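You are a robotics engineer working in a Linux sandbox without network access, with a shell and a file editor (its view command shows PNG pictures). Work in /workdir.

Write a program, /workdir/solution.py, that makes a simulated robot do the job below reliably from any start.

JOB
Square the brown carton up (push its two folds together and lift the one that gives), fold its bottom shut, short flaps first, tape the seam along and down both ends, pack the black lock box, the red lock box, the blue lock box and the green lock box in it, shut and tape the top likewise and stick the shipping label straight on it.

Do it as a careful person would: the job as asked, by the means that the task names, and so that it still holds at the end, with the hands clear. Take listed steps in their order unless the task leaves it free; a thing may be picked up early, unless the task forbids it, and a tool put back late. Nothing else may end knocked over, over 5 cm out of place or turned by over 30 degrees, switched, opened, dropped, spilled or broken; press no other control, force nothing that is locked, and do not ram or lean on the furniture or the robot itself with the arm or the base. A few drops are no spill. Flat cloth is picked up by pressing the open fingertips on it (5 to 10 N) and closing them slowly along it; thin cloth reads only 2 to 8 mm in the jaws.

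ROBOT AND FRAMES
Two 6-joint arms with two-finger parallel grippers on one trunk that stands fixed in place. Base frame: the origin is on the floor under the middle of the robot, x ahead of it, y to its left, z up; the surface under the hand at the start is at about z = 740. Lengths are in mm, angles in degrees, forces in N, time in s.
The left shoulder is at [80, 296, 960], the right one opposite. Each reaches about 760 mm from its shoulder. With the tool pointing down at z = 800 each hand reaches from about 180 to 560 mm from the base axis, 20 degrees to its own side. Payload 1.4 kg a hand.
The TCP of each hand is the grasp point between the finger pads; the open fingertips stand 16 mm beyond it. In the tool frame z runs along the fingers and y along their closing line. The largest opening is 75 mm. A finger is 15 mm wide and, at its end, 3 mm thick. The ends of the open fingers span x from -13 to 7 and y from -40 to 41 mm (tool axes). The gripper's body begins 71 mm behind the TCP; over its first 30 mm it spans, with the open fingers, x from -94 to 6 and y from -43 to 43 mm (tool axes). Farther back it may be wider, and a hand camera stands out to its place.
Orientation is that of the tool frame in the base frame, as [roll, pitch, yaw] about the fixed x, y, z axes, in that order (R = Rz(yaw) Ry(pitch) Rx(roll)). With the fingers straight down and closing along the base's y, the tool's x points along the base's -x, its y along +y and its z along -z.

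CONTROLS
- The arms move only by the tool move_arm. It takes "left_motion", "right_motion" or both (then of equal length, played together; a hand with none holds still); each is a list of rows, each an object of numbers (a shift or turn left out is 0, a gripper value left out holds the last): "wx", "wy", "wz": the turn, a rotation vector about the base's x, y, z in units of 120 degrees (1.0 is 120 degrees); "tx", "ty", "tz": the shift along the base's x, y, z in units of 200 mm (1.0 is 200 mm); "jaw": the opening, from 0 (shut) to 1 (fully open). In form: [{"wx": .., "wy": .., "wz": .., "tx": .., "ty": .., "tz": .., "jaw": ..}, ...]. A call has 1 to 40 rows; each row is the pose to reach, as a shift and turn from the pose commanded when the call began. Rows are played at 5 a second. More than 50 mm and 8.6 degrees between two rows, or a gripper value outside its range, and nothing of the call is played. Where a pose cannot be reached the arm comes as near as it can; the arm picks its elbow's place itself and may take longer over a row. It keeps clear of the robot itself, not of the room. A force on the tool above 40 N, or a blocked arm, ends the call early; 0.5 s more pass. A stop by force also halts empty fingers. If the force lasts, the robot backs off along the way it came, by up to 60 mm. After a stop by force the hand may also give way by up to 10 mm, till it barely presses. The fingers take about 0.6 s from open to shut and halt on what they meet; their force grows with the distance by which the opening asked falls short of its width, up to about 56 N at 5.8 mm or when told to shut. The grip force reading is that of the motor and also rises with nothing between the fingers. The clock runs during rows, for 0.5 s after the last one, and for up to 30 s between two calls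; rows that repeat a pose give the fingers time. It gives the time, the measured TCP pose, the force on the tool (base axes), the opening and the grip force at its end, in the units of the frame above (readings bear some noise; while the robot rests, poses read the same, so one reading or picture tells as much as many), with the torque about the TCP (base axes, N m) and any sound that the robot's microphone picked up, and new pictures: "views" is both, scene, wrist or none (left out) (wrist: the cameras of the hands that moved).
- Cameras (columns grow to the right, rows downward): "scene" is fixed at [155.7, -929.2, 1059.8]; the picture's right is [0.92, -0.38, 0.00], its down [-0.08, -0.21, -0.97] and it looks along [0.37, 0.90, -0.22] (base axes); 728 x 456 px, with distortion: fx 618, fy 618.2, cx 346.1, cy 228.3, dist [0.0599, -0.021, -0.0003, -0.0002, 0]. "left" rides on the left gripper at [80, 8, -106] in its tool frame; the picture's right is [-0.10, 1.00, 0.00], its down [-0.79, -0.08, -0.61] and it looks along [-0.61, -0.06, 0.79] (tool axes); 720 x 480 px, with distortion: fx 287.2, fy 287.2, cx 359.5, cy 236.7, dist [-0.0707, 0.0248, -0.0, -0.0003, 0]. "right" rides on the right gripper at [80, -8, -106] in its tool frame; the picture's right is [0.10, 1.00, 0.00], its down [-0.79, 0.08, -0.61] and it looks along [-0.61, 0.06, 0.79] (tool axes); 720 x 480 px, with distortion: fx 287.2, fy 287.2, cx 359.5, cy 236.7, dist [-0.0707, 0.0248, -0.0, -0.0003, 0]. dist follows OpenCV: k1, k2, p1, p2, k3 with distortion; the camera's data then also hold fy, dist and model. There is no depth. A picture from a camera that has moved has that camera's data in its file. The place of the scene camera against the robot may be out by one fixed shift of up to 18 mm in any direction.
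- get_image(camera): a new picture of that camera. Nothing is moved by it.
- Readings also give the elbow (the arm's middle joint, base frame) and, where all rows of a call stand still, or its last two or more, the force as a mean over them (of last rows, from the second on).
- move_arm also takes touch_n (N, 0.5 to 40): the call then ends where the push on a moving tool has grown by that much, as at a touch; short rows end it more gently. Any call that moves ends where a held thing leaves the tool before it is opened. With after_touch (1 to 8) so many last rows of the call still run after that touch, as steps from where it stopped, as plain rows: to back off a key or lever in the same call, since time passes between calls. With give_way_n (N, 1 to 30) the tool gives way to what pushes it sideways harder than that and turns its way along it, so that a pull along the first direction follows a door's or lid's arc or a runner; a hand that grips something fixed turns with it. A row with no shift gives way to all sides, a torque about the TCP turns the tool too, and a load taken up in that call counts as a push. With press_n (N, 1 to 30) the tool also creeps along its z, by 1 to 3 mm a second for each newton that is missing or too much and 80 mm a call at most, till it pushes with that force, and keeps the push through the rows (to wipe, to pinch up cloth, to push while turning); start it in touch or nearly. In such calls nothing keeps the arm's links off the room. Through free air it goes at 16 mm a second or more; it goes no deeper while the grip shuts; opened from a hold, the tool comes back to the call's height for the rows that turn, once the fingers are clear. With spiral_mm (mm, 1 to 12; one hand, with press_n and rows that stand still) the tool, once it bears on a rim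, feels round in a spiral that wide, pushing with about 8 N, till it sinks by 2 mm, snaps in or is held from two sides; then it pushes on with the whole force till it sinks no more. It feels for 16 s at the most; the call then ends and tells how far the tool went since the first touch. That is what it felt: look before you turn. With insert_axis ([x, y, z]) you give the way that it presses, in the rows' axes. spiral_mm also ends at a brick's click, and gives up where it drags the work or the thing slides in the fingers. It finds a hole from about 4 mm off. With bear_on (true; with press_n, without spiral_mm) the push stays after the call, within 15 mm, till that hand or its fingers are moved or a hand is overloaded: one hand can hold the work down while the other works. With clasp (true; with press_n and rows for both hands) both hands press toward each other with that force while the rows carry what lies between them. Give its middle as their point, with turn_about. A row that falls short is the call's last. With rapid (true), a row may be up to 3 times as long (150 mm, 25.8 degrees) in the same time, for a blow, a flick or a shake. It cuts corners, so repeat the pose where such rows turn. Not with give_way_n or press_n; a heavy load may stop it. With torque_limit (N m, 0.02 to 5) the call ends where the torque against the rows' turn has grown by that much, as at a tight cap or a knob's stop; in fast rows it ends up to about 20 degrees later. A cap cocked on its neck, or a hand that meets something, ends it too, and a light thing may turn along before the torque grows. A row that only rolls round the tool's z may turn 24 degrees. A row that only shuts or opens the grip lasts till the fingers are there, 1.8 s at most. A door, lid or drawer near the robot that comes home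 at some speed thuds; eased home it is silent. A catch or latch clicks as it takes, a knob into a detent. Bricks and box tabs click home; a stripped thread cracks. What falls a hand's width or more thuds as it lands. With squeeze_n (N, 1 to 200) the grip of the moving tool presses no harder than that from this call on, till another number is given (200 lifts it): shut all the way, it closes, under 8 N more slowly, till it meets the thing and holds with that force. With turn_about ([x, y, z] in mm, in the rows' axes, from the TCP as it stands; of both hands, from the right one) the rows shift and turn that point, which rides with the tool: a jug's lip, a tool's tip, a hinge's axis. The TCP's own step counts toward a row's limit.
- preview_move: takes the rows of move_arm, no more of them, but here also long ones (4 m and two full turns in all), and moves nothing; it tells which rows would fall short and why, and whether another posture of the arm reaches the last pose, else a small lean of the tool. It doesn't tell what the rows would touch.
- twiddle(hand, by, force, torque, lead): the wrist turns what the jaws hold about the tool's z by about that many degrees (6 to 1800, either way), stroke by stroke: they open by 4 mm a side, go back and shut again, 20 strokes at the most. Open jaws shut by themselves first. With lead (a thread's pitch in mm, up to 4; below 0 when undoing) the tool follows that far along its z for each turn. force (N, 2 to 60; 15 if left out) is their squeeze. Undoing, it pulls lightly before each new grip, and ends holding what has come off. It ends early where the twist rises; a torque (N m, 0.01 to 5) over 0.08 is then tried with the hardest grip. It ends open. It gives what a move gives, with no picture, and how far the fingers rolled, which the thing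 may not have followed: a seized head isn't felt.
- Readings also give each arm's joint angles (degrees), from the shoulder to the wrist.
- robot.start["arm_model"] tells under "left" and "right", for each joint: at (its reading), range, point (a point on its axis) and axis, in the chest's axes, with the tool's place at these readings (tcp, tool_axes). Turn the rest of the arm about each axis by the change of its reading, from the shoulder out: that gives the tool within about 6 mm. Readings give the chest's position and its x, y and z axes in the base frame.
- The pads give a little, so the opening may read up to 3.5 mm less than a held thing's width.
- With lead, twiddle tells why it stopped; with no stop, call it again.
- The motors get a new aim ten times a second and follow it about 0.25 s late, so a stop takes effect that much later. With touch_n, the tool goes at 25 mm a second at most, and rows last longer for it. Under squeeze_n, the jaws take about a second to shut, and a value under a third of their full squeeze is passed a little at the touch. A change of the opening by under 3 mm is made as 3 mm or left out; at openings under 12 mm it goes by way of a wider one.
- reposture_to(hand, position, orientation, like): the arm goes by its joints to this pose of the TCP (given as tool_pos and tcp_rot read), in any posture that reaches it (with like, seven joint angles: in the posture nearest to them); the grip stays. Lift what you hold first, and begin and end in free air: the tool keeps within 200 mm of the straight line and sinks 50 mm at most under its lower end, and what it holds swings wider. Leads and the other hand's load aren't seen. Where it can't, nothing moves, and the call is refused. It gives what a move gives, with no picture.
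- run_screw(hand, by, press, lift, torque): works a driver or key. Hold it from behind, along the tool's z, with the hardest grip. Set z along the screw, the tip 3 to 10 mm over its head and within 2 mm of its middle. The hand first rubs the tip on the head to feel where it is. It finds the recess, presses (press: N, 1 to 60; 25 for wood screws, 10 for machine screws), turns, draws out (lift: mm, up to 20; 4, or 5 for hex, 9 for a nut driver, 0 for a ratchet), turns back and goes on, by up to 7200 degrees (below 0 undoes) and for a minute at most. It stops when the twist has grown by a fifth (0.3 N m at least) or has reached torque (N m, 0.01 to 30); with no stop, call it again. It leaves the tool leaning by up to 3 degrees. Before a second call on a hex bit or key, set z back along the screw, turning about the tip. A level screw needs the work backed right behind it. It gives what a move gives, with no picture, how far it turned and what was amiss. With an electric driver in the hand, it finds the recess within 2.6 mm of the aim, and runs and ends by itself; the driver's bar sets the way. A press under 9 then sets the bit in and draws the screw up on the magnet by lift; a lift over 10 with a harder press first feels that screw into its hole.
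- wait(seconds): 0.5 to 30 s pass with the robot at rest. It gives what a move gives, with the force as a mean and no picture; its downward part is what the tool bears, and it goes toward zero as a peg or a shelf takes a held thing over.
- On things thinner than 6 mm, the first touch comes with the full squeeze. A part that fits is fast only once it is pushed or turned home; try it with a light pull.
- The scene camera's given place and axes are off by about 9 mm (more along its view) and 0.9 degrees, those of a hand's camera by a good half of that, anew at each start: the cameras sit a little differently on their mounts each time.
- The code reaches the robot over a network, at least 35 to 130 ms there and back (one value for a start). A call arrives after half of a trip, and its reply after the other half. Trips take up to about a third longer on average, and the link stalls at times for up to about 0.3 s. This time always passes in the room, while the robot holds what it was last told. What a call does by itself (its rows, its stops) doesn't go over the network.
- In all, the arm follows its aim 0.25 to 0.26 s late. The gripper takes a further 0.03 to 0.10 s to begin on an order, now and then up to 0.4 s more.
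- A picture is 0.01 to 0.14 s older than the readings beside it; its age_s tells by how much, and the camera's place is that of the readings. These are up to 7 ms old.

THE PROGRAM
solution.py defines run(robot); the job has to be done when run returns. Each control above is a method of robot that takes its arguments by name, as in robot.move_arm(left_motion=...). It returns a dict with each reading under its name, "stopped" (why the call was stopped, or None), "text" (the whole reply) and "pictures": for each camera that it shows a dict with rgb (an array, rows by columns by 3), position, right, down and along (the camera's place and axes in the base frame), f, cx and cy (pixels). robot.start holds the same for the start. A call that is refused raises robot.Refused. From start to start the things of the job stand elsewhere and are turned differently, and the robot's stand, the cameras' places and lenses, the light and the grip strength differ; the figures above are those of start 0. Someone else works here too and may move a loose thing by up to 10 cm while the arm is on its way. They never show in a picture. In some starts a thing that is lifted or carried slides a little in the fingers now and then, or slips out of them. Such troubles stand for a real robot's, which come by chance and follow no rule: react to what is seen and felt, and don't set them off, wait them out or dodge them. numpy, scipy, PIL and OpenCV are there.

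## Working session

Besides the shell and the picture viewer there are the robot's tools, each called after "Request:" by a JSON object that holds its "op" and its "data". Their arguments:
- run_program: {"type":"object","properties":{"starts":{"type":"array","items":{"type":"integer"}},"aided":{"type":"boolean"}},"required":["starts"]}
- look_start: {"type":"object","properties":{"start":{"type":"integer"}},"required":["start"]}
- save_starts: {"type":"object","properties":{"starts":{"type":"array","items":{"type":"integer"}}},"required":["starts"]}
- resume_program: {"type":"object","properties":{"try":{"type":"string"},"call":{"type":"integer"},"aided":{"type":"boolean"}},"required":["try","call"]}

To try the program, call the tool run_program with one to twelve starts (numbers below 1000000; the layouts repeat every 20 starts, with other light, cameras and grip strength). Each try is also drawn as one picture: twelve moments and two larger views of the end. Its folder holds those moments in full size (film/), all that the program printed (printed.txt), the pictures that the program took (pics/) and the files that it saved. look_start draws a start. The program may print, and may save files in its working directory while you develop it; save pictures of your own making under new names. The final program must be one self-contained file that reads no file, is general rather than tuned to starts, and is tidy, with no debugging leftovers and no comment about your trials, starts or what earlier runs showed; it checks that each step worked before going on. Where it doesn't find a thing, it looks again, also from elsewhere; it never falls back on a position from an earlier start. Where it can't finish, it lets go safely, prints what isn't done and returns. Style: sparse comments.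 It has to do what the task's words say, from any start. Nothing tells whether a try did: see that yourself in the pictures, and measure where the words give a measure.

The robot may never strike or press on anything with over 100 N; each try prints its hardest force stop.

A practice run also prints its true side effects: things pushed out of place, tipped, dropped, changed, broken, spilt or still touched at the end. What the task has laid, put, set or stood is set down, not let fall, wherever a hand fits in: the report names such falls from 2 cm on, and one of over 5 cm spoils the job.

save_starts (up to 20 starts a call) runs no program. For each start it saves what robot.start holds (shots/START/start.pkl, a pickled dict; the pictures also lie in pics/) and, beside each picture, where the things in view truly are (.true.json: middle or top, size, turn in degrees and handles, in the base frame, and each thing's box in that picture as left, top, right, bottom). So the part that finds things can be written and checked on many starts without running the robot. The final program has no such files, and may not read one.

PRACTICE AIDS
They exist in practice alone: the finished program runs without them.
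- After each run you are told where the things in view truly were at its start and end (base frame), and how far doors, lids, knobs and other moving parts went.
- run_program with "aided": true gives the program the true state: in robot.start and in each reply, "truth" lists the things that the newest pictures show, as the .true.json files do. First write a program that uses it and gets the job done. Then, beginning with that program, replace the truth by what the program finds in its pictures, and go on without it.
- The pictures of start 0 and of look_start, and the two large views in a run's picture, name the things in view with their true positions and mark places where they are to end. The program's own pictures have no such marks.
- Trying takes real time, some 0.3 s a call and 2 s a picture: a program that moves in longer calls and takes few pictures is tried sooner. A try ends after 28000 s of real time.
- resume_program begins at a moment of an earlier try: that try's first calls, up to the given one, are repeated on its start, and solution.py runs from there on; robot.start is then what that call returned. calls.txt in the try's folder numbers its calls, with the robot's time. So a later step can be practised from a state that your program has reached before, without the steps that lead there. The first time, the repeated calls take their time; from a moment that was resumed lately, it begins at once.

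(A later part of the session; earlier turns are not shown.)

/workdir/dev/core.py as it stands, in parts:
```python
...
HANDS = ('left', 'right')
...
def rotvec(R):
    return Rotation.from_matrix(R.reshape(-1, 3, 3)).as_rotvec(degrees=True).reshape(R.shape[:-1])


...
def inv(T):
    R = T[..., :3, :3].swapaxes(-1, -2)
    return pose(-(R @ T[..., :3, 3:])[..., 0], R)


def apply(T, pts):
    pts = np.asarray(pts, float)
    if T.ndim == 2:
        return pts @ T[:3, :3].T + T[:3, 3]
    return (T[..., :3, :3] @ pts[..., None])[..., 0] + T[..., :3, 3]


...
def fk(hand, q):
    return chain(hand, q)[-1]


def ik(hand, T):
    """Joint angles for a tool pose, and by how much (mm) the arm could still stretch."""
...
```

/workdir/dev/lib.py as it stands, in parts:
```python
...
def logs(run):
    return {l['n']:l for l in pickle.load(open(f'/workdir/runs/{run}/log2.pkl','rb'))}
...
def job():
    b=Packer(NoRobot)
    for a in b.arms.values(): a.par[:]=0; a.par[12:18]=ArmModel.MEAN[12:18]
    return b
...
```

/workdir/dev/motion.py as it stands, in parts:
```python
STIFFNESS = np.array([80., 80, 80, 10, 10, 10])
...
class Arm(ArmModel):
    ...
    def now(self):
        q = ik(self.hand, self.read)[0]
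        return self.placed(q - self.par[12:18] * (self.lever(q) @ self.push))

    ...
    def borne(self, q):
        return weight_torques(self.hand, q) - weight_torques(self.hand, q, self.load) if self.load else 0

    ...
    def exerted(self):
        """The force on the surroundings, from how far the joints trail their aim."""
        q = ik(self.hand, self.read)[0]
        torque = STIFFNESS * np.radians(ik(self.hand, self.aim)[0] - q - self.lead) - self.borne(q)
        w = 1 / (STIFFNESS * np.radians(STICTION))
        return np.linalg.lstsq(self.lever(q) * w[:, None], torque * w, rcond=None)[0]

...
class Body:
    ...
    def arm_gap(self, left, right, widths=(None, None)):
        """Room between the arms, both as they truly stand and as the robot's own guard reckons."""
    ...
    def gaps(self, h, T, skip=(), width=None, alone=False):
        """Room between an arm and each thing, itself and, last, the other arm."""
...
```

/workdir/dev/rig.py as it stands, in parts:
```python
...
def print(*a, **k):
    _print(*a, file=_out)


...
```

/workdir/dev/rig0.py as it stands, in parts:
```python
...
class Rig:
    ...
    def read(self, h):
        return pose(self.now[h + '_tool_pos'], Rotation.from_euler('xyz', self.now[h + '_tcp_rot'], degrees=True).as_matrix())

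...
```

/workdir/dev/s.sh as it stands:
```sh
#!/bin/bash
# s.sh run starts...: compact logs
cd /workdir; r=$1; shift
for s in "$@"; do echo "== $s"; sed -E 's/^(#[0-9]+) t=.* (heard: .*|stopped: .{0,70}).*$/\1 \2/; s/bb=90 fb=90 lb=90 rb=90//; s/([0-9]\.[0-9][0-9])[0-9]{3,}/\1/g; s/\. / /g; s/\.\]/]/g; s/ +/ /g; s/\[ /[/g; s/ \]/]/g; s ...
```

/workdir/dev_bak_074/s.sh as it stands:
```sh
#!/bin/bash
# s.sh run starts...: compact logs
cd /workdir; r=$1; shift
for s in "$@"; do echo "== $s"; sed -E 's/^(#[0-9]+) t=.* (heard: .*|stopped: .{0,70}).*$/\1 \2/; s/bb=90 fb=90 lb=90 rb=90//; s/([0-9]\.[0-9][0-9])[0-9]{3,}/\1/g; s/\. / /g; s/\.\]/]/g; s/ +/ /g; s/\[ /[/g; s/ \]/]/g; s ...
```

```bash
cd /workdir; cat > /tmp/t1.py <<'EOF'
import sys; sys.path.insert(0,'/workdir/dev')
from lib import *
import lib
for run,ns in (('077_start206',(437,441,442,443,444,445,446,448,449)),):
  L=logs(run); g=job()
  for n in ns:
    l=L[n]
    for h in HANDS: g.arms[h].__dict__.update(l['arms'][h])
    g.__dict__.update(l['memo']); S=g.seam
    G=g.gaps('right',g.right.now,('carton','black','red','blue','green'))
    names=[k for k in g.blocks if not k.startswith(('carton','black','red','blue','green'))]+['self','other']
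    t=[t for t in l['reply']['truth'] if 'gun' in t['name']]
    print(n,l['reply']['time'],'L',g.left.exerted()@S[:3,:3],'R',g.right.exerted()@S[:3,:3],names[G.argmin()],G.min().round(),g.arm_gap(g.left.now[None],g.right.now[None]).round(), t and (apply(inv(S)@g.gauge,t[0]['centre']), apply(inv(S)@g.right.now@inv(g.grip),29*Z)),l['reply'].get('heard'))
EOF
python3 /tmp/t1.py; python3 - <<'EOF'
import cv2
a=cv2.imread('/workdir/runs/077_start206/film/09_1078s.png'); print(a.shape)
cv2.imwrite('/workdir/v/m.png',cv2.resize(a[0:400,100:560],None,fx=2,fy=2))
EOF
```

```text
437 1077.8 L [  4.5  -0.4 -16.1] R [ 0.   0.  -5.5] other 32.0 [42.] (array([-46.8,  -8.4, 160. ]), array([-49. ,  -5.1, 152.2])) rip
441 1086.3 L [ -0.1  -0.2 -15.3] R [-0.   0.1 -5.4] other 68.0 [83.] (array([-46.8,  -8.4, 160. ]), array([-48.5,  -5.2, 152.1])) None
442 1089.0 L [ -0.1  -0.  -20.3] R [ 0.7  1.7 -2.1] other 41.0 [56.] (array([  5.6,  -9.4, 162. ]), array([  2.6,  -5.8, 155. ])) rip
443 1091.5 L [ -0.1   0.  -20.5] R [2.1 3.3 1.3] other 29.0 [43.] (array([ 59. ,  -7.4, 162. ]), array([ 54.3,  -3.2, 155.1])) rip
444 1093.9 L [ -0.1   0.  -20.4] R [3.6 4.2 1.7] other 9.0 [23.] (array([108.1, -10.7, 158. ]), array([102.4,  -6.3, 153. ])) rip
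445 1096.2 L [ -0.1   0.  -20.5] R [4.3 4.5 1.1] other 1.0 [13.] (array([152.5, -10. , 154. ]), array([146.4,  -6.1, 149.4])) rip
446 1097.8 L [  0.   -0.1 -20.3] R [4.7 4.8 5.4] other 2.0 [12.] (array([173.9, -10.1, 164. ]), array([167.6,  -6.3, 157.8])) None
448 1101.5 L [  0.   -0.1 -20.3] R [4.4 5.3 3.4] trunk 6.0 [26.] (array([211.4,  -5.7, 129. ]), array([204.8,  -2.5, 123. ])) None
449 1102.8 L [  1.    0.1 -20.5] R [2.7 5.  2.1] trunk 7.0 [27.] (array([204. ,  -1.9, 125. ]), array([196.2,   0.5, 119.3])) None
(400, 640, 3)
```

View /workdir/v/m.png

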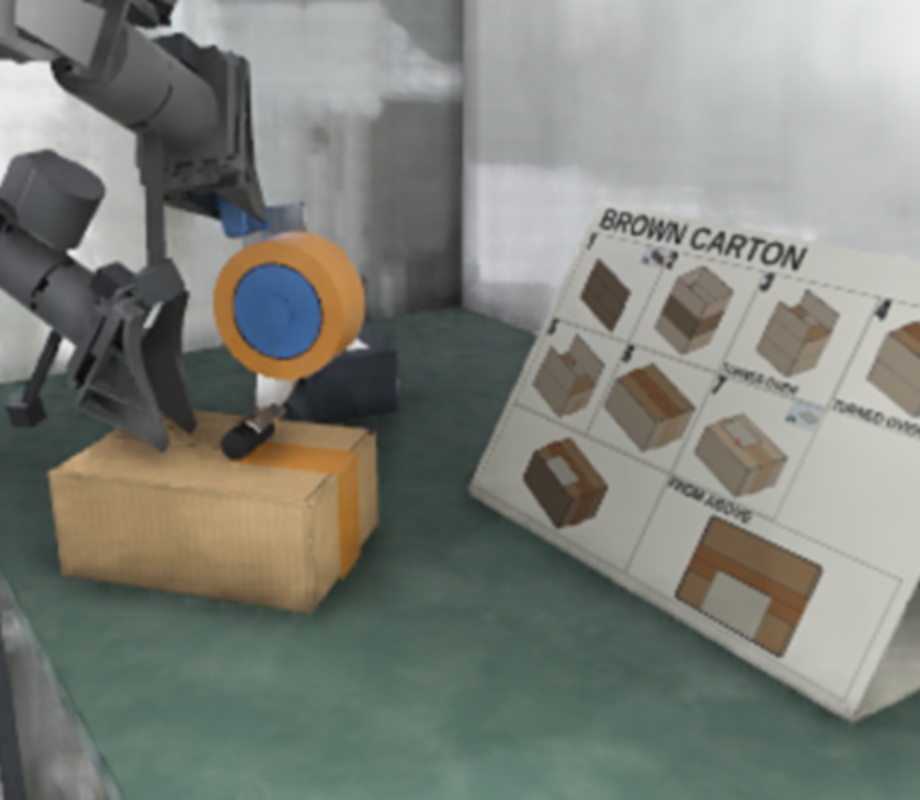

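```bash
cd /workdir; cat > /tmp/t1.py <<'EOF'
import sys; sys.path.insert(0,'/workdir/dev')
from lib import *
L=logs('077_start206'); g=job(); last=None
for n in list(range(178,184))+[210,211]+list(range(255,300,4))+list(range(340,380,5))+[420,421,422,423,424,425,426,446,447,458,459,460,462,463,464,465,466,470,471,472,473,474,492,493,494,495,511,512,513]:
    l=L[n]; a=g.right; a.__dict__.update(l['arms']['right'])
    if last is not None and np.allclose(last,a.read) or a.push.any(): continue
    last=a.read
    q=ik('right',a.read)[0]
    res=ik('right',a.aim)[0]-q-a.lead-np.degrees(a.borne(q)/STIFFNESS)
    E=fk('right',q+res)
    print(n,np.round(q),res,'d',(E-a.read)[:3,3],rotvec(E[:3,:3]@a.read[:3,:3].T),l['memo'].get('carrying'))
EOF
python3 /tmp/t1.py | sed -E 's/\. / /g; s/ +/ /g; s/\[ /[/g; s/ \]/]/g'; grep "^#268" runs/077_start206/out.txt | cut -c1-400
```

```text
178 [27 -16 98 73 89 -2.] [-0 0.2 -0 0.4 -0 -0.3] d [-0.9 -0.8 -0.9] [-0.3 0.4 0.2] None
179 [-54 52 73 65 66 71.] [-0 0.6 -0.7 0.5 -0.1 0] d [0.5 -0.5 -0.9] [0.3 0.2 -0.1] None
180 [-51 57 78 54 65 74.] [0.1 0.5 -0.4 0 0 0.2] d [0.8 0.1 -2.1] [0.2 0.2 -0.1] None
181 [-51 57 78 53 65 75.] [0 0.4 -0.3 0.6 0.1 -0.5] d [-1.5 1.7 -1.7] [0.4 0.3 0.5] None
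182 [-51 54 78 58 65 75.] [-0.1 -0.4 -0.4 0.3 0.2 -0.6] d [0 -2.4 3.9] [-0.6 -0.4 0.5] gun
183 [-8 20 86 25 44 -31.] [-0.1 -0.4 -0.4 0.2 0.3 -0.2] d [0.7 -1.8 5.1] [-0.4 -0.7 -0.3] gun
210 [80 -1 117 6 141 -28.] [0.1 0.1 0.2 0.3 -0.1 -0.2] d [-1.2 -0.3 -2.8] [-0.7 0.1 0.3] gun
255 [16 44 95 49 73 62.] [-0.1 -0 -0.4 0.3 -0.5 -0.5] d [1.3 0.5 2.2] [0.5 -0.1 0.2] None
259 [25 45 89 48 80 73.] [-0.1 0.3 0.1 -0.2 -0.1 -0] d [-0.1 -0.5 -2.1] [0.1 0.2 -0.1] None
263 [25 29 83 64 89 -3.] [-0.2 0.1 -0.1 -0.2 -0.3 -0.2] d [1.4 -0.1 -0.4] [0.4 -0 0] None
267 [-8 -20 118 72 87 -11.] [-0 -0.1 0.1 0.2 0.1 -0.3] d [-1.5 -0.4 -0.2] [-0.1 0.2 0.3] None
271 [-8 -21 119 72 87 -11.] [-0.1 0.1 -0 0.3 0.1 -0.2] d [-1.1 -0.6 -0.2] [-0.1 0.3 0.1] None
275 [-7 -25 99 84 89 -10.] [-0.9 -0.3 0.5 -0.3 -1 -0.9] d [-0.4 -0.4 -1] [0.6 -0.3 0.3] None
279 [-8 -20 118 72 88 -10.] [-0.5 -0.2 0.5 -0.2 -0.5 -1] d [-1.2 -0.7 -1.5] [0.4 -0 0.6] None
283 [-8 -20 118 72 88 -10.] [-0.5 -0.2 0.4 -0.2 -0.6 -1] d [-0.6 -0.6 -1.2] [0.4 -0.1 0.6] red
287 [-8 -20 118 72 88 -10.] [-0.5 -0.1 0.3 -0.2 -0.6 -1] d [-0.3 -0.5 -1] [0.4 -0.1 0.7] None
291 [67 62 60 61 105 -96.] [-0.2 0.4 -0 0 -0.5 -0.3] d [-0.3 -1.2 -3.6] [-0.2 0.6 0.1] None
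295 [31 30 107 41 105 -101.] [-0.1 0.5 0 0.1 -1.2 -0.6] d [-2.5 1 -5.3] [0.6 1.3 0.4] red
299 [34 12 102 54 103 -99.] [-0 -0 -0.3 0.6 0.1 -0] d [-0.6 -0.9 1.1] [-0.2 0.2 -0] None
340 [18 28 85 63 82 10.] [0 -0.5 1.1 -0.9 -0.2 -0.3] d [-1.2 0.1 -1.2] [0.3 -0.3 0.4] None
345 [-8 -20 118 72 88 -10.] [-0.6 -0.5 0.5 0 -0.7 -1.1] d [-2.3 -0.5 -1] [0.5 -0 0.6] green
350 [-8 -20 118 72 88 -10.] [-0.6 -0.5 0.6 -0 -0.7 -1.1] d [-2.2 -0.5 -1] [0.5 -0.1 0.6] None
355 [-7 -20 118 71 88 -9.] [-0.9 -0.9 0.7 0.9 -0.2 -1.5] d [-7.3 -2.3 -0.6] [0 0.7 0.6] None
360 [-8 -20 118 71 88 -10.] [-0.8 -0.8 0.6 0.9 -0.2 -1.4] d [-6.6 -2 -0.2] [0 0.6 0.6] green
365 [-8 -20 118 71 88 -10.] [-0.8 -0.8 0.5 0.9 -0.2 -1.4] d [-6.2 -2 0] [0 0.6 0.6] None
370 [66 60 51 72 105 -97.] [0.8 -2.1 3.4 -1.4 -0.1 0] d [-8 -1 2.3] [0.2 0.1 0.7] green
375 [29 35 112 21 102 -102.] [0.1 -0.8 1.5 -1 0.8 -0.3] d [-2.5 -2.7 1.5] [-0.6 -0.6 0.3] None
420 [25 -1 95 71 89 -2.] [0.3 -1.4 1.5 0.4 -0.2 -0.3] d [-8.3 -1.9 -0.5] [-0 0.4 0.7] None
421 [-51 56 65 70 67 69.] [-0.8 0.3 0.9 -0.3 -0.5 -1.6] d [-5.9 -0.4 -4.2] [0.6 -0.5 0.6] None
422 [-48 60 71 59 66 73.] [-0.9 0 1.2 -1 -0.3 -1.7] d [-6.9 -1.9 -4.2] [0.1 -0.7 0.5] None
423 [-48 60 71 59 66 73.] [-0.9 -0.1 1.4 -1.2 -0.3 -1.5] d [-6.4 -2.3 -3.5] [-0.1 -0.8 0.4] None
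424 [-48 57 70 63 65 73.] [-1 -0.9 1.4 -0.4 0.1 -1.8] d [-8 -3.4 1.5] [-0.4 -0.6 0.6] gun
425 [-9 22 101 7 44 -29.] [-0.5 -1.6 1.4 0.2 0.2 -1.5] d [-5.2 -4.6 3.7] [-1.1 -1 0] gun
426 [-7 20 107 3 46 -28.] [-0.2 -1.8 1.7 -0.6 0.1 -1.5] d [-4.9 -1.8 4.4] [-1.1 -1.5 0.4] gun
446 [72 -2 127 -4 135 -27.] [1.3 -0.3 0.3 0.9 1 0.3] d [-7.4 -0.1 -0.8] [-0.7 -0.2 0.3] gun
447 [78 2 124 -4 140 -26.] [1.2 -0.1 0.1 1.5 0.9 1] d [-7.3 -0.7 -2.1] [-0.7 0.1 0.1] gun
458 [67 -9 117 12 123 -14.] [1.1 -0.7 -0.1 2.1 0.6 0.3] d [-7.4 -2.5 0.4] [-1 0.3 0.4] gun
459 [67 -9 117 12 123 -14.] [1 -0.8 0 1.8 0.6 0.3] d [-7.3 -2.3 0] [-0.9 0.3 0.4] gun
460 [-48 56 71 64 65 72.] [-0.7 0.2 0.9 -0.8 0 -1.3] d [-5.5 -2.2 -4.9] [-0 -0.3 0.4] gun
462 [-48 60 72 58 66 73.] [-0.7 -0 1 -0.5 -0.6 -1.6] d [-5.5 -0.6 -2.1] [0.4 -0.7 0.5] None
463 [-48 60 72 58 66 73.] [-0.7 0 1 -0.4 -0.4 -1.6] d [-6 -0.2 -2.6] [0.4 -0.5 0.6] None
464 [-51 57 64 71 66 69.] [-1 -1.2 1.6 -0.7 -0.1 -1.7] d [-6.9 -3.3 3] [-0.5 -1 0.5] None
465 [-30 15 95 57 91 1.] [-0.8 -0.9 0.8 0.2 -0.5 -1.6] d [-6 -1.7 1.4] [0.1 0 0.9] None
466 [15 0 95 71 80 8.] [-0.1 -1.6 1.7 -0.3 -0.1 -0.7] d [-6 -2.2 -0.2] [0 -0.4 0.6] None
470 [7 -1 99 69 72 19.] [-0.2 -1.6 1.8 -0.1 -0.2 -1] d [-7.6 -1.9 -1.1] [0 -0.2 0.8] None
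471 [-51 58 62 72 66 68.] [-0.7 -0.1 1.2 -0.7 -0.1 -1.3] d [-6.1 -1.1 -3.8] [0.2 -0.3 0.4] None
472 [-48 61 69 60 66 72.] [-0.8 0.1 0.9 -0.5 -0.2 -1.6] d [-6.5 -1.4 -3.4] [0.2 -0.4 0.6] None
473 [-48 61 69 60 66 72.] [-0.8 0 0.9 -0.7 -0.3 -1.6] d [-5.8 -2.1 -3.2] [0 -0.7 0.5] None
474 [-48 58 68 65 65 72.] [-0.9 -0.8 1.3 -0.5 0.3 -1.8] d [-7.2 -3.4 0.9] [-0.6 -0.6 0.8] gun
511 [-48 61 69 61 65 72.] [-0.8 0.3 1.3 -1.9 0.4 -1.2] d [-5.8 -3.6 -8.7] [-0.7 -0.4 0.4] gun
512 [-48 61 69 61 65 71.] [-0.8 -0.1 1.5 -1.5 0.5 -0.9] d [-6.7 -3.1 -6.3] [-0.6 -0 0.1] None
513 [-48 62 69 61 65 71.] [-0.8 -0.4 1.6 -1.6 0.1 -1] d [-5.4 -3.3 -3.5] [-0.5 -0.6 0.1] None
#268 t=671.2 (1244) | l [367.  274.6 811.6] err [-0.1 -0.5 -6. ] F [-0.2  0.   3.9] w 27.0 | r [ 246.8 -329.3  974.8] err [1.1 0.7 0.4] F [-0.1 -0.2 -0.2] w 0.0 stopped: stopped in row 5 (left hand): the held thing left the tool; the commanded pose is now the measured one stopped in row 5 (left hand): the held thing left the tool; the commanded pose is now the measured one
```

```bash
cd /workdir; cat runs/*/out.txt 2>/dev/null | grep -oE "(stopped: |[a-z ]*out of reach[a-z ]*: ).{0,230}" | sed -E 's/[0-9]+(\.[0-9]+)?/N/g' | cut -c1-200 | sort | uniq -c | sort -rn | head -12; G="." T=2000 W=170 dev/s.sh 077 206 | sed -n '/STEP 6/,/STEP 7/p' | grep -v "^ K\|stays\|inspect" | sed -n '12,30p'; G="." T=2000 W=170 dev/s.sh 077 206 | sed -n '/STEP 2/,/STEP 3/p' | grep -v "stays\|^ K" | cut -c1-130 | head -60
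```

```text
      5 stopped: stopped in row N (left hand): the arm was blocked; the commanded pose is now the measured one stops so far: N stopped in row N (left hand): the arm was blocked; the commanded pose is now the 
      2 stopped: stopped in row N (left hand): the held thing left the tool; the commanded pose is now the measured one stopped in row N (left hand): the held thing left the tool; the commanded pose is now th
      1 stopped: stopped in row N (right hand): the force on the tool passed its limit at N N (the readings are from after the stop); the commanded pose is now the measured one stops so far: N, the hardest at
      1 stopped: stopped in row N (right hand): the arm was blocked; the commanded pose is now the measured one stops so far: N stopped in row N (right hand): the arm was blocked; the commanded pose is now th
      1 stopped: stopped in row N (left hand): the force on the tool passed its limit at N N (the readings are from after the stop); the commanded pose is now the measured one stops so far: N, the hardest at 
      1 stopped: stopped in row N (left hand): the arm was blocked (hand on something outside); the commanded pose is now the measured one stops so far: N stopped in row N (left hand): the arm was blocked (ha
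 found 258 carton [411.7 -133.9 787.5] 39.5 shear 0.3 [-2 -2 -0 -1] [(0.95, 1257)] err [0.4 0.5 0.2 0]
 MOVED 260 black [-34 -27 0] 1 0
 drawn [-16.6 67.3 -18.3] [-0.3 -0.9 1.3] K [405.1 -136 787.4] yaw 39.8 
 found 262 carton [409.4 -137 787.5] 40.0 shear 0.6 [-2 -2 -0 -1] [(0.84, 3398)] err [1.2 -0.7 0.3 0]
 inside 263 black [(1.0, 115)]
 packed black [-46.8 54.4 -0.7] true (array([-45.9, 54.3, -0.6]), 765.0, 0)
unseen []
move red left 29.95 0 [335 115 160]
 found 265 red [367.7 274.8 167.5] [(1.0, 260)] err [0.3 -1.1 0.1] 
 close [-0.6 0.3 1.6] 1.0 260
#268 stopped: stopped in row 5 (left hand): the held thing left the tool; the comman
Trouble with packing the boxes: stopped in row 5 (left hand): the held thing left the tool; the commanded pose is now the measured one
TROUBLE at 268
 found 277 red [365.4 277.2 168] [(0.99, 515)] err [-1 1.2 0.6] 
STEP 6 packing the boxes 278 694.3 106
move red left 29.95 0 [335 115 160]
 found 279 red [366.7 274.6 167.6] [(1.0, 260)] err [0.2 -1.3 0.2] 
 close [-0.6 0.3 1.6] 1.0 260
 in hand red [-1.6 -0.5 -2.2] [0.3 0.9 0] 1.0 190
STEP 2 squaring the carton up 28 112.8 38
square [357.3 -81.8 -0] [] [(15.0, 136)] -999
square [437.3 -81.8 -0] [(15.575, 33)] [(15.0, 136)] 49.825
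square [437.3 -101.8 -0] [(15.575, 33)] [(15.0, 136)] 49.74
square [437.3 -61.8 -0] [(15.575, 33)] [(15.0, 136)] 49.825
square [430.4 -82.9 -10] [(15.575, 33)] [(15.0, 136)] 49.74
clear []
 found 29 flat [354.4 -85 0.9] [(0.94, 1977)] err [-3.5 -2.9 1.5] 
slide [430.4 -82.9 -10] right 15.0 0 -90 0 -75
 MOVED 34 flat [61 2 0] -4 0
 [2.9 -1.8 -4.3] [2.5 -0.4 -10.8] K [408.9 -154.6 746.3] yaw -5.1 z [-1.0, 0.09, 0.0]
 [2.9 -1.8 -4.3] [2.5 -0.4 -10.8] K [408.9 -154.6 746.3] yaw -5.1 z [-1.0, 0.09, 0.0]
 [2.9 -1.8 -4.3] [2.5 -0.4 -10.8] K [408.9 -154.6 746.3] yaw -5.1 z [-1.0, 0.09, 0.0]
 [2.9 -1.8 -4.3] [2.5 -0.4 -10.8] K [408.9 -154.6 746.3] yaw -5.1 z [-1.0, 0.09, 0.0]
 found 37 flat [417.7 -80.2 -4.2] [(0.95, 1915)] err [-1.2 -0.5 0.4] 
square [417.7 -80.2 -4.2] [(10.39, 27)] [(15.0, 136)] 45.39
square [437.7 -80.2 -4.2] [(15.575, 33)] [(15.0, 136)] 49.74
clear []
 found 38 flat [416.4 -79.5 -3.9] [(0.98, 1991)] err [-2.4 0.2 0.7] 
slide [437.7 -80.2 -4.2] right 15.0 0 30 0 -75
 MOVED 43 flat [10 1 0] 0 0
 [8.2 -1.2 -4.5] [2.7 -0.3 -9.1] K [420.6 -149.8 733.2] yaw -4.9 z [-1.0, 0.08, 0.01]
 [2.8 -1.9 -4.6] [4 -0.1 -10.1] K [425.4 -149.6 733.2] yaw -4.7 z [-1.0, 0.08, -0.0]
 [2.8 -1.9 -4.6] [4 -0.1 -10.1] K [425.4 -149.6 733.2] yaw -4.7 z [-1.0, 0.08, -0.0]
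 [2.8 -1.9 -4.6] [4 -0.1 -10.1] K [425.4 -149.6 733.2] yaw -4.7 z [-1.0, 0.08, -0.0]
 found 47 flat [433.1 -80.2 -4.1] [(0.92, 1853)] err [-1.7 -1.7 0.5] 
square [433.1 -80.2 -4.1] [(15.575, 33)] [(15.0, 136)] 49.74
square [433.1 -80.2 -4.1] [(15.575, 33)] [(15.0, 136)] 49.74
square [433.1 -100.2 -4.1] [(15.575, 33)] [(15.0, 136)] 49.74
square [433.1 -60.2 -4.1] [(15.575, 33)] [(15.0, 136)] 49.74
square [440 -100.4 5.9] [(15.575, 33)] [(15.0, 136)] 49.825
clear []
 found 48 flat [432 -78.3 -3.5] [(0.98, 1947)] err [-2.9 0.2 1.1] 
slide [440 -100.4 5.9] right 15.0 0 30 0 -75
 MOVED 53 flat [4 -15 0] 6 0
 [5.1 -4.8 -4.5] [2 -2.3 -8.7] K [437.2 -173 759.4] yaw 1.1 z [-1.0, -0.02, -0.0]
 [3.2 -2.8 -4.5] [2.8 -3 -9.6] K [439.2 -175.3 759.4] yaw 0.9 z [-1.0, -0.02, 0.0]
 [-1.3 1.3 -4.6] [3.3 -3.3 -10.4] K [443.8 -179.3 759.4] yaw 1.4 z [-1.0, -0.02, -0.0]
 [-1.3 1.3 -4.6] [3.3 -3.3 -10.4] K [443.8 -179.3 759.4] yaw 1.4 z [-1.0, -0.02, -0.0]
 found 58 flat [444.7 -101.4 1.9] [(0.96, 1862)] err None 
square [444.7 -101.4 1.9] [(15.575, 33)] [(15.0, 136)] 49.825
 found 59 flat [447.5 -101.7 1.9] [(0.95, 1204)] err [2.5 -2.2 0.5] 
pin 4.5 3.6 7.1 [-114.3 36.2 10.6]
walls [453.9 -67.3 0.8 24.7 0 1.9 -23.6 0] 0.36 640.59 2.0
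 found 75 flat [449.2 -100.8 0.5] [(0.95, 1990)] err [0.2 -0.4 0.1] 
square [449.2 -100.8 0.5] [(15.575, 33)] [(15.0, 136)] 49.74
 found 76 flat [449.8 -101.8 0.6] [(0.94, 1302)] err [0.8 -1.4 0.2] 
pin 6.0 3.6 8.2 [-112.6 37.2 11.8]
 MOVED 84 flat [-19 20 0] -2 0
 found 85 flat [432.4 -82.1 -1.2] [(0.97, 1793)] err None 
square [432.4 -82.1 -1.2] [(15.575, 33)] [(15.0, 136)] 49.74
square [432.4 -82.1 -1.2] [(15.575, 33)] [(15.0, 136)] 49.74
square [432.4 -102.1 -1.2] [(15.575, 33)] [(15.0, 136)] 49.74
square [432.4 -62.1 -1.2] [(15.575, 33)] [(15.0, 136)] 49.76
square [439.3 -102.9 8.8] [(15.575, 33)] [(15.0, 136)] 49.825
square [452.4 -82.1 -1.2] [(15.575, 33)] [(15.0, 136)] 49.74
clear []
 found 86 flat [432 -82.7 -1.1] [(0.96, 1822)] err None 
slide [452.4 -82.1 -1.2] right 12.66 0 90 0 -110
 [2.3 -1 -4.3] [2.5 0.2 -9.4] K [442.9 -159.2 744.9] yaw -4.0 z [-0.99, 0.02, 0.11]
```

```bash
cd /workdir; cat > dev/snd.py <<'EOF'
import re,sys,glob
for f in sys.argv[1:]:
    out=[];h=''
    for l in open(f'/workdir/runs/{f}/out.txt'):
        m=re.match(r'#\d+ .*heard: ([a-z, ]*)',l)
        if m: h=''.join(w.strip()[0] for w in m.group(1).split(',') if w.strip()).replace('s','S'); continue
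        m=re.match(r'\s+(\d+) (-?\d+) (-?\d+) (\d+) F ',l)
        if m:
            if m.group(2)=='-140': out.append(f'\n  #{m.group(1)}')
            out.append((h if 'S' not in h else f'{h}@{m.group(2)},{m.group(3)},{m.group(4)}') or '.'); h=''
        elif l.startswith('sealed'): out.append(h+' '+l.strip()[7:]); h=''
    print(f,' '.join(out))
EOF
python3 dev/snd.py 074_start100 074_start121 074_start142 074_start163 074_start184 074_start206 077_start100 077_start121 077_start163 077_start184 077_start206
```

```text
074_start100 
  #101 . . . . r r r . . . . r . r r r r r r r . . . . r r r . S@125,-62,41 .  True True 
  #312 . . r . rSr@-125,-45,0 r r . . . . r r r r r r r rr r . . . . r r r Sr@125,-62,47 S@125,-62,41 .  True True
074_start121 
  #101 . . . . . r r . . . r . . r r r r r rr rr . . . . r . r r . S@126,-62,36 .  True True
074_start142 
  #129 . . . . r . r . . . . r r r r r r r r r . . . . r r . r . S@126,-62,36 .  True True
074_start163 
  #101 . . . . . r r . . . r r r r rr r . . . . r r r . S@125,-62,41 .  True True
074_start184 
  #110 . . . . r r r . . . . r r r r r r r r r . . . . r r . r S@125,-62,41 .  True True
074_start206 
  #183 . . . . r r r . . . . r r r r r r r r r . . . . r r r . . S@126,-62,36 .  True True
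077_start100 
  #103 . . . . r r r . . . . r . r r r r r r rr . . . . r r S@125,-45,47 . . .  False True
077_start121 
  #107 . . . . . r r . . . . r . r r r r r rr r . . . . r . r r . . . S@135,-62,31  True True
077_start163 
  #107 . . . . r r r . . . . r . r r r r rr r r . . . . r . . . S@125,-62,41 .  False True
077_start184 
  #117 . . . . r r r . . . . r . r r r r r r r . . . . r . r . . S@126,-62,36 .  True True
077_start206 
  #184 . . . . r r r . . . r . . r r r r r r r . . . . r . r . . S@126,-62,36 .  True True 
  #426 . . . r Sr@-125,-45,0 r r Srr@-98,12,5 . r r r r r r r . . . . rS@125,-11,47 . . . . . . r S False True 
  #476 . . . r Sr@-125,-45,0 . r Srr@-98,12,5 . r r r r r r r . . . r rS@125,-11,47 . . . . . . r S False True
```

```bash
cd /workdir; ls runs/074_start100/film runs/070_start5/film | tr '\n' ' '; python3 - <<'EOF'
import cv2,glob,numpy as np
ims=[]
for f in ['runs/077_start206/film/07_675s.png','runs/077_start206/film/09_1078s.png','runs/077_start206/film/11_1408s.png']+sorted(glob.glob('runs/074_start100/film/*.png'))[-3:]:
    a=cv2.imread(f); ims.append(cv2.resize(a[190:330,170:340],None,fx=2.5,fy=2.5,interpolation=cv2.INTER_CUBIC))
cv2.imwrite('v/m.png',np.vstack([np.hstack(ims[:3]),np.hstack(ims[3:])]))
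EOF
```

```text
runs/070_start5/film: 00_409s.png 01_432s.png 02_480s.png 03_505s.png 04_532s.png 05_563s.png 06_626s.png 07_660s.png 08_697s.png 09_734s.png 10_814s.png 11_837s.png  runs/074_start100/film: 00_0s.png 01_33s.png 02_96s.png 03_127s.png 04_181s.png 05_226s.png 06_310s.png 07_388s.png 08_543s.png 09_673s.png 10_875s.png 11_951s.png 
```

View /workdir/v/m.png

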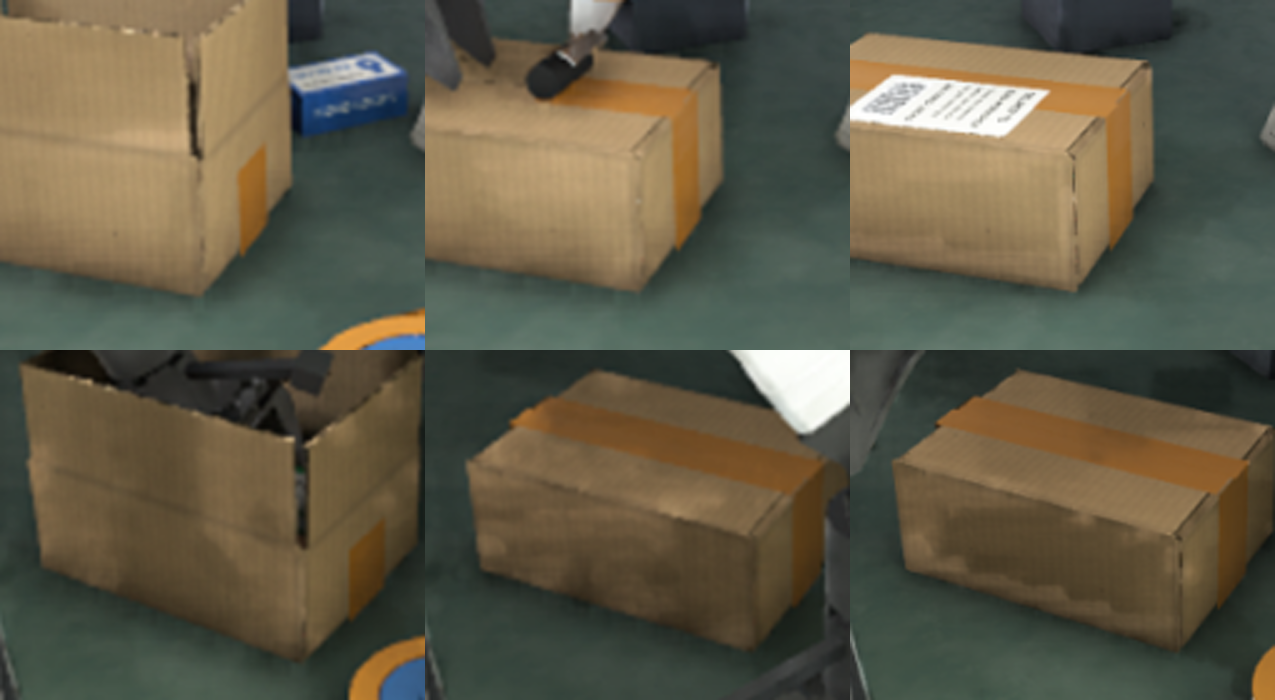

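```bash
cd /workdir; python3 dev/snd.py $(grep -l "^ *[0-9]* -140 -62" runs/0[56]*/out.txt runs/07[0-3]*/out.txt | cut -d/ -f2 | tail -12) | cut -c1-170; sed -E 's/([0-9]\.[0-9][0-9])[0-9]{3,}/\1/g; s/\. / /g; s/\.\]/]/g; s/ +/ /g; s/\[ /[/g; s/ \]/]/g' runs/074_start100/out.txt | grep -E "^ (31[2-8]|34[0-6]) |gun 31[01]" | cut -c1-110; grep -o '"text.\{0,10\}\|heard.*' runs/074_start100/calls.txt | head -3; sed -n '316,317p' runs/074_start100/calls.txt | cut -c1-300
```

```text
 gun 310 21.8 ('err', array([-1.8, 0.2, 0.7]), 0.6, 1) F [-0.4 -0.3 0.2]
 312 -140 -62 0 F [-0.3 -0.2 0] err [6.5 2.5 -3.5] bias [0 0 -4.5] trim [-3.9 -1.5 2.1] slid -0.7 K [421 -139.
 313 -134 -62 0 F [-0.3 -0.2 0.1] err [1.4 1.7 -3.2] bias [0 0 -4.5] trim [-4.7 -2.6 4] slid -0.7 K [421 -139.
 314 -127 -62 0 F [1.3 -0.4 -1] err [2.6 -0.4 1.3] bias [2.6 0 -4.5] trim [-4.7 -2.3 3.3] slid -2.7 K [421 -13
 315 -125 -62 0 F [5.6 -0.5 -1.1] err [-2.1 -0.6 0.8] bias [0.5 0 -4.5] trim [-4.7 -1.9 2.8] slid -4.8 K [421.
 316 -125 -45 0 F [5.2 -0.2 0.6] err [0.1 2.5 -2.8] bias [0.6 0 -4.5] trim [-4.7 -3.4 4.4] slid -5.0 K [421.1 
 317 -125 -28 0 F [5.2 -0.2 0.7] err [0.3 2.4 -4.7] bias [1 0 -4.5] trim [-4.7 -4.9 7.3] slid -5.1 K [421.1 -1
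 318 -125 -11 0 F [5.2 -0.3 0.9] err [0.2 2 -1.7] bias [1 0 -4.5] trim [-4.7 -6.1 8.3] slid -4.8 K [421.1 -139
 340 125 -11 47 F [-5.3 1.9 -0.1] err [0.5 -5.8 2] bias [1.1 0 -5.8] trim [-0.3 4.4 -1.7] slid -1.2 K [421 -13
 341 125 -28 47 F [-5.7 1.1 -0.5] err [0.2 -1.1 3.6] bias [1.3 0 -5.8] trim [-0.3 5.1 -3.8] slid -1.2 K [421 -
 342 125 -45 47 F [-5.5 1.3 -0.3] err [0.4 -0.6 1.4] bias [1.7 0 -5.8] trim [-0.3 5.5 -4.7] slid -1.2 K [421 -
 343 125 -62 47 F [-5.8 1.1 -0.5] err [0.3 0.3 -0] bias [2 0 -5.8] trim [-0.3 5.3 -4.6] slid -1.1 K [421 -139.
 344 125 -62 41 F [-5.5 0.2 -1.1] err [0.2 2.1 -3.2] bias [2 0 -5.8] trim [-0.3 4 -2.7] slid -0.9 K [421 -139.
 345 135 -62 41 F [-0.1 -0.2 -0] err [0.8 3.5 -1.6] bias [2 0 -5.8] trim [-0.8 1.9 -1.8] slid -2.1 K [421 -139
316 787.5 s move_arm
317 788.9 s move_arm
```

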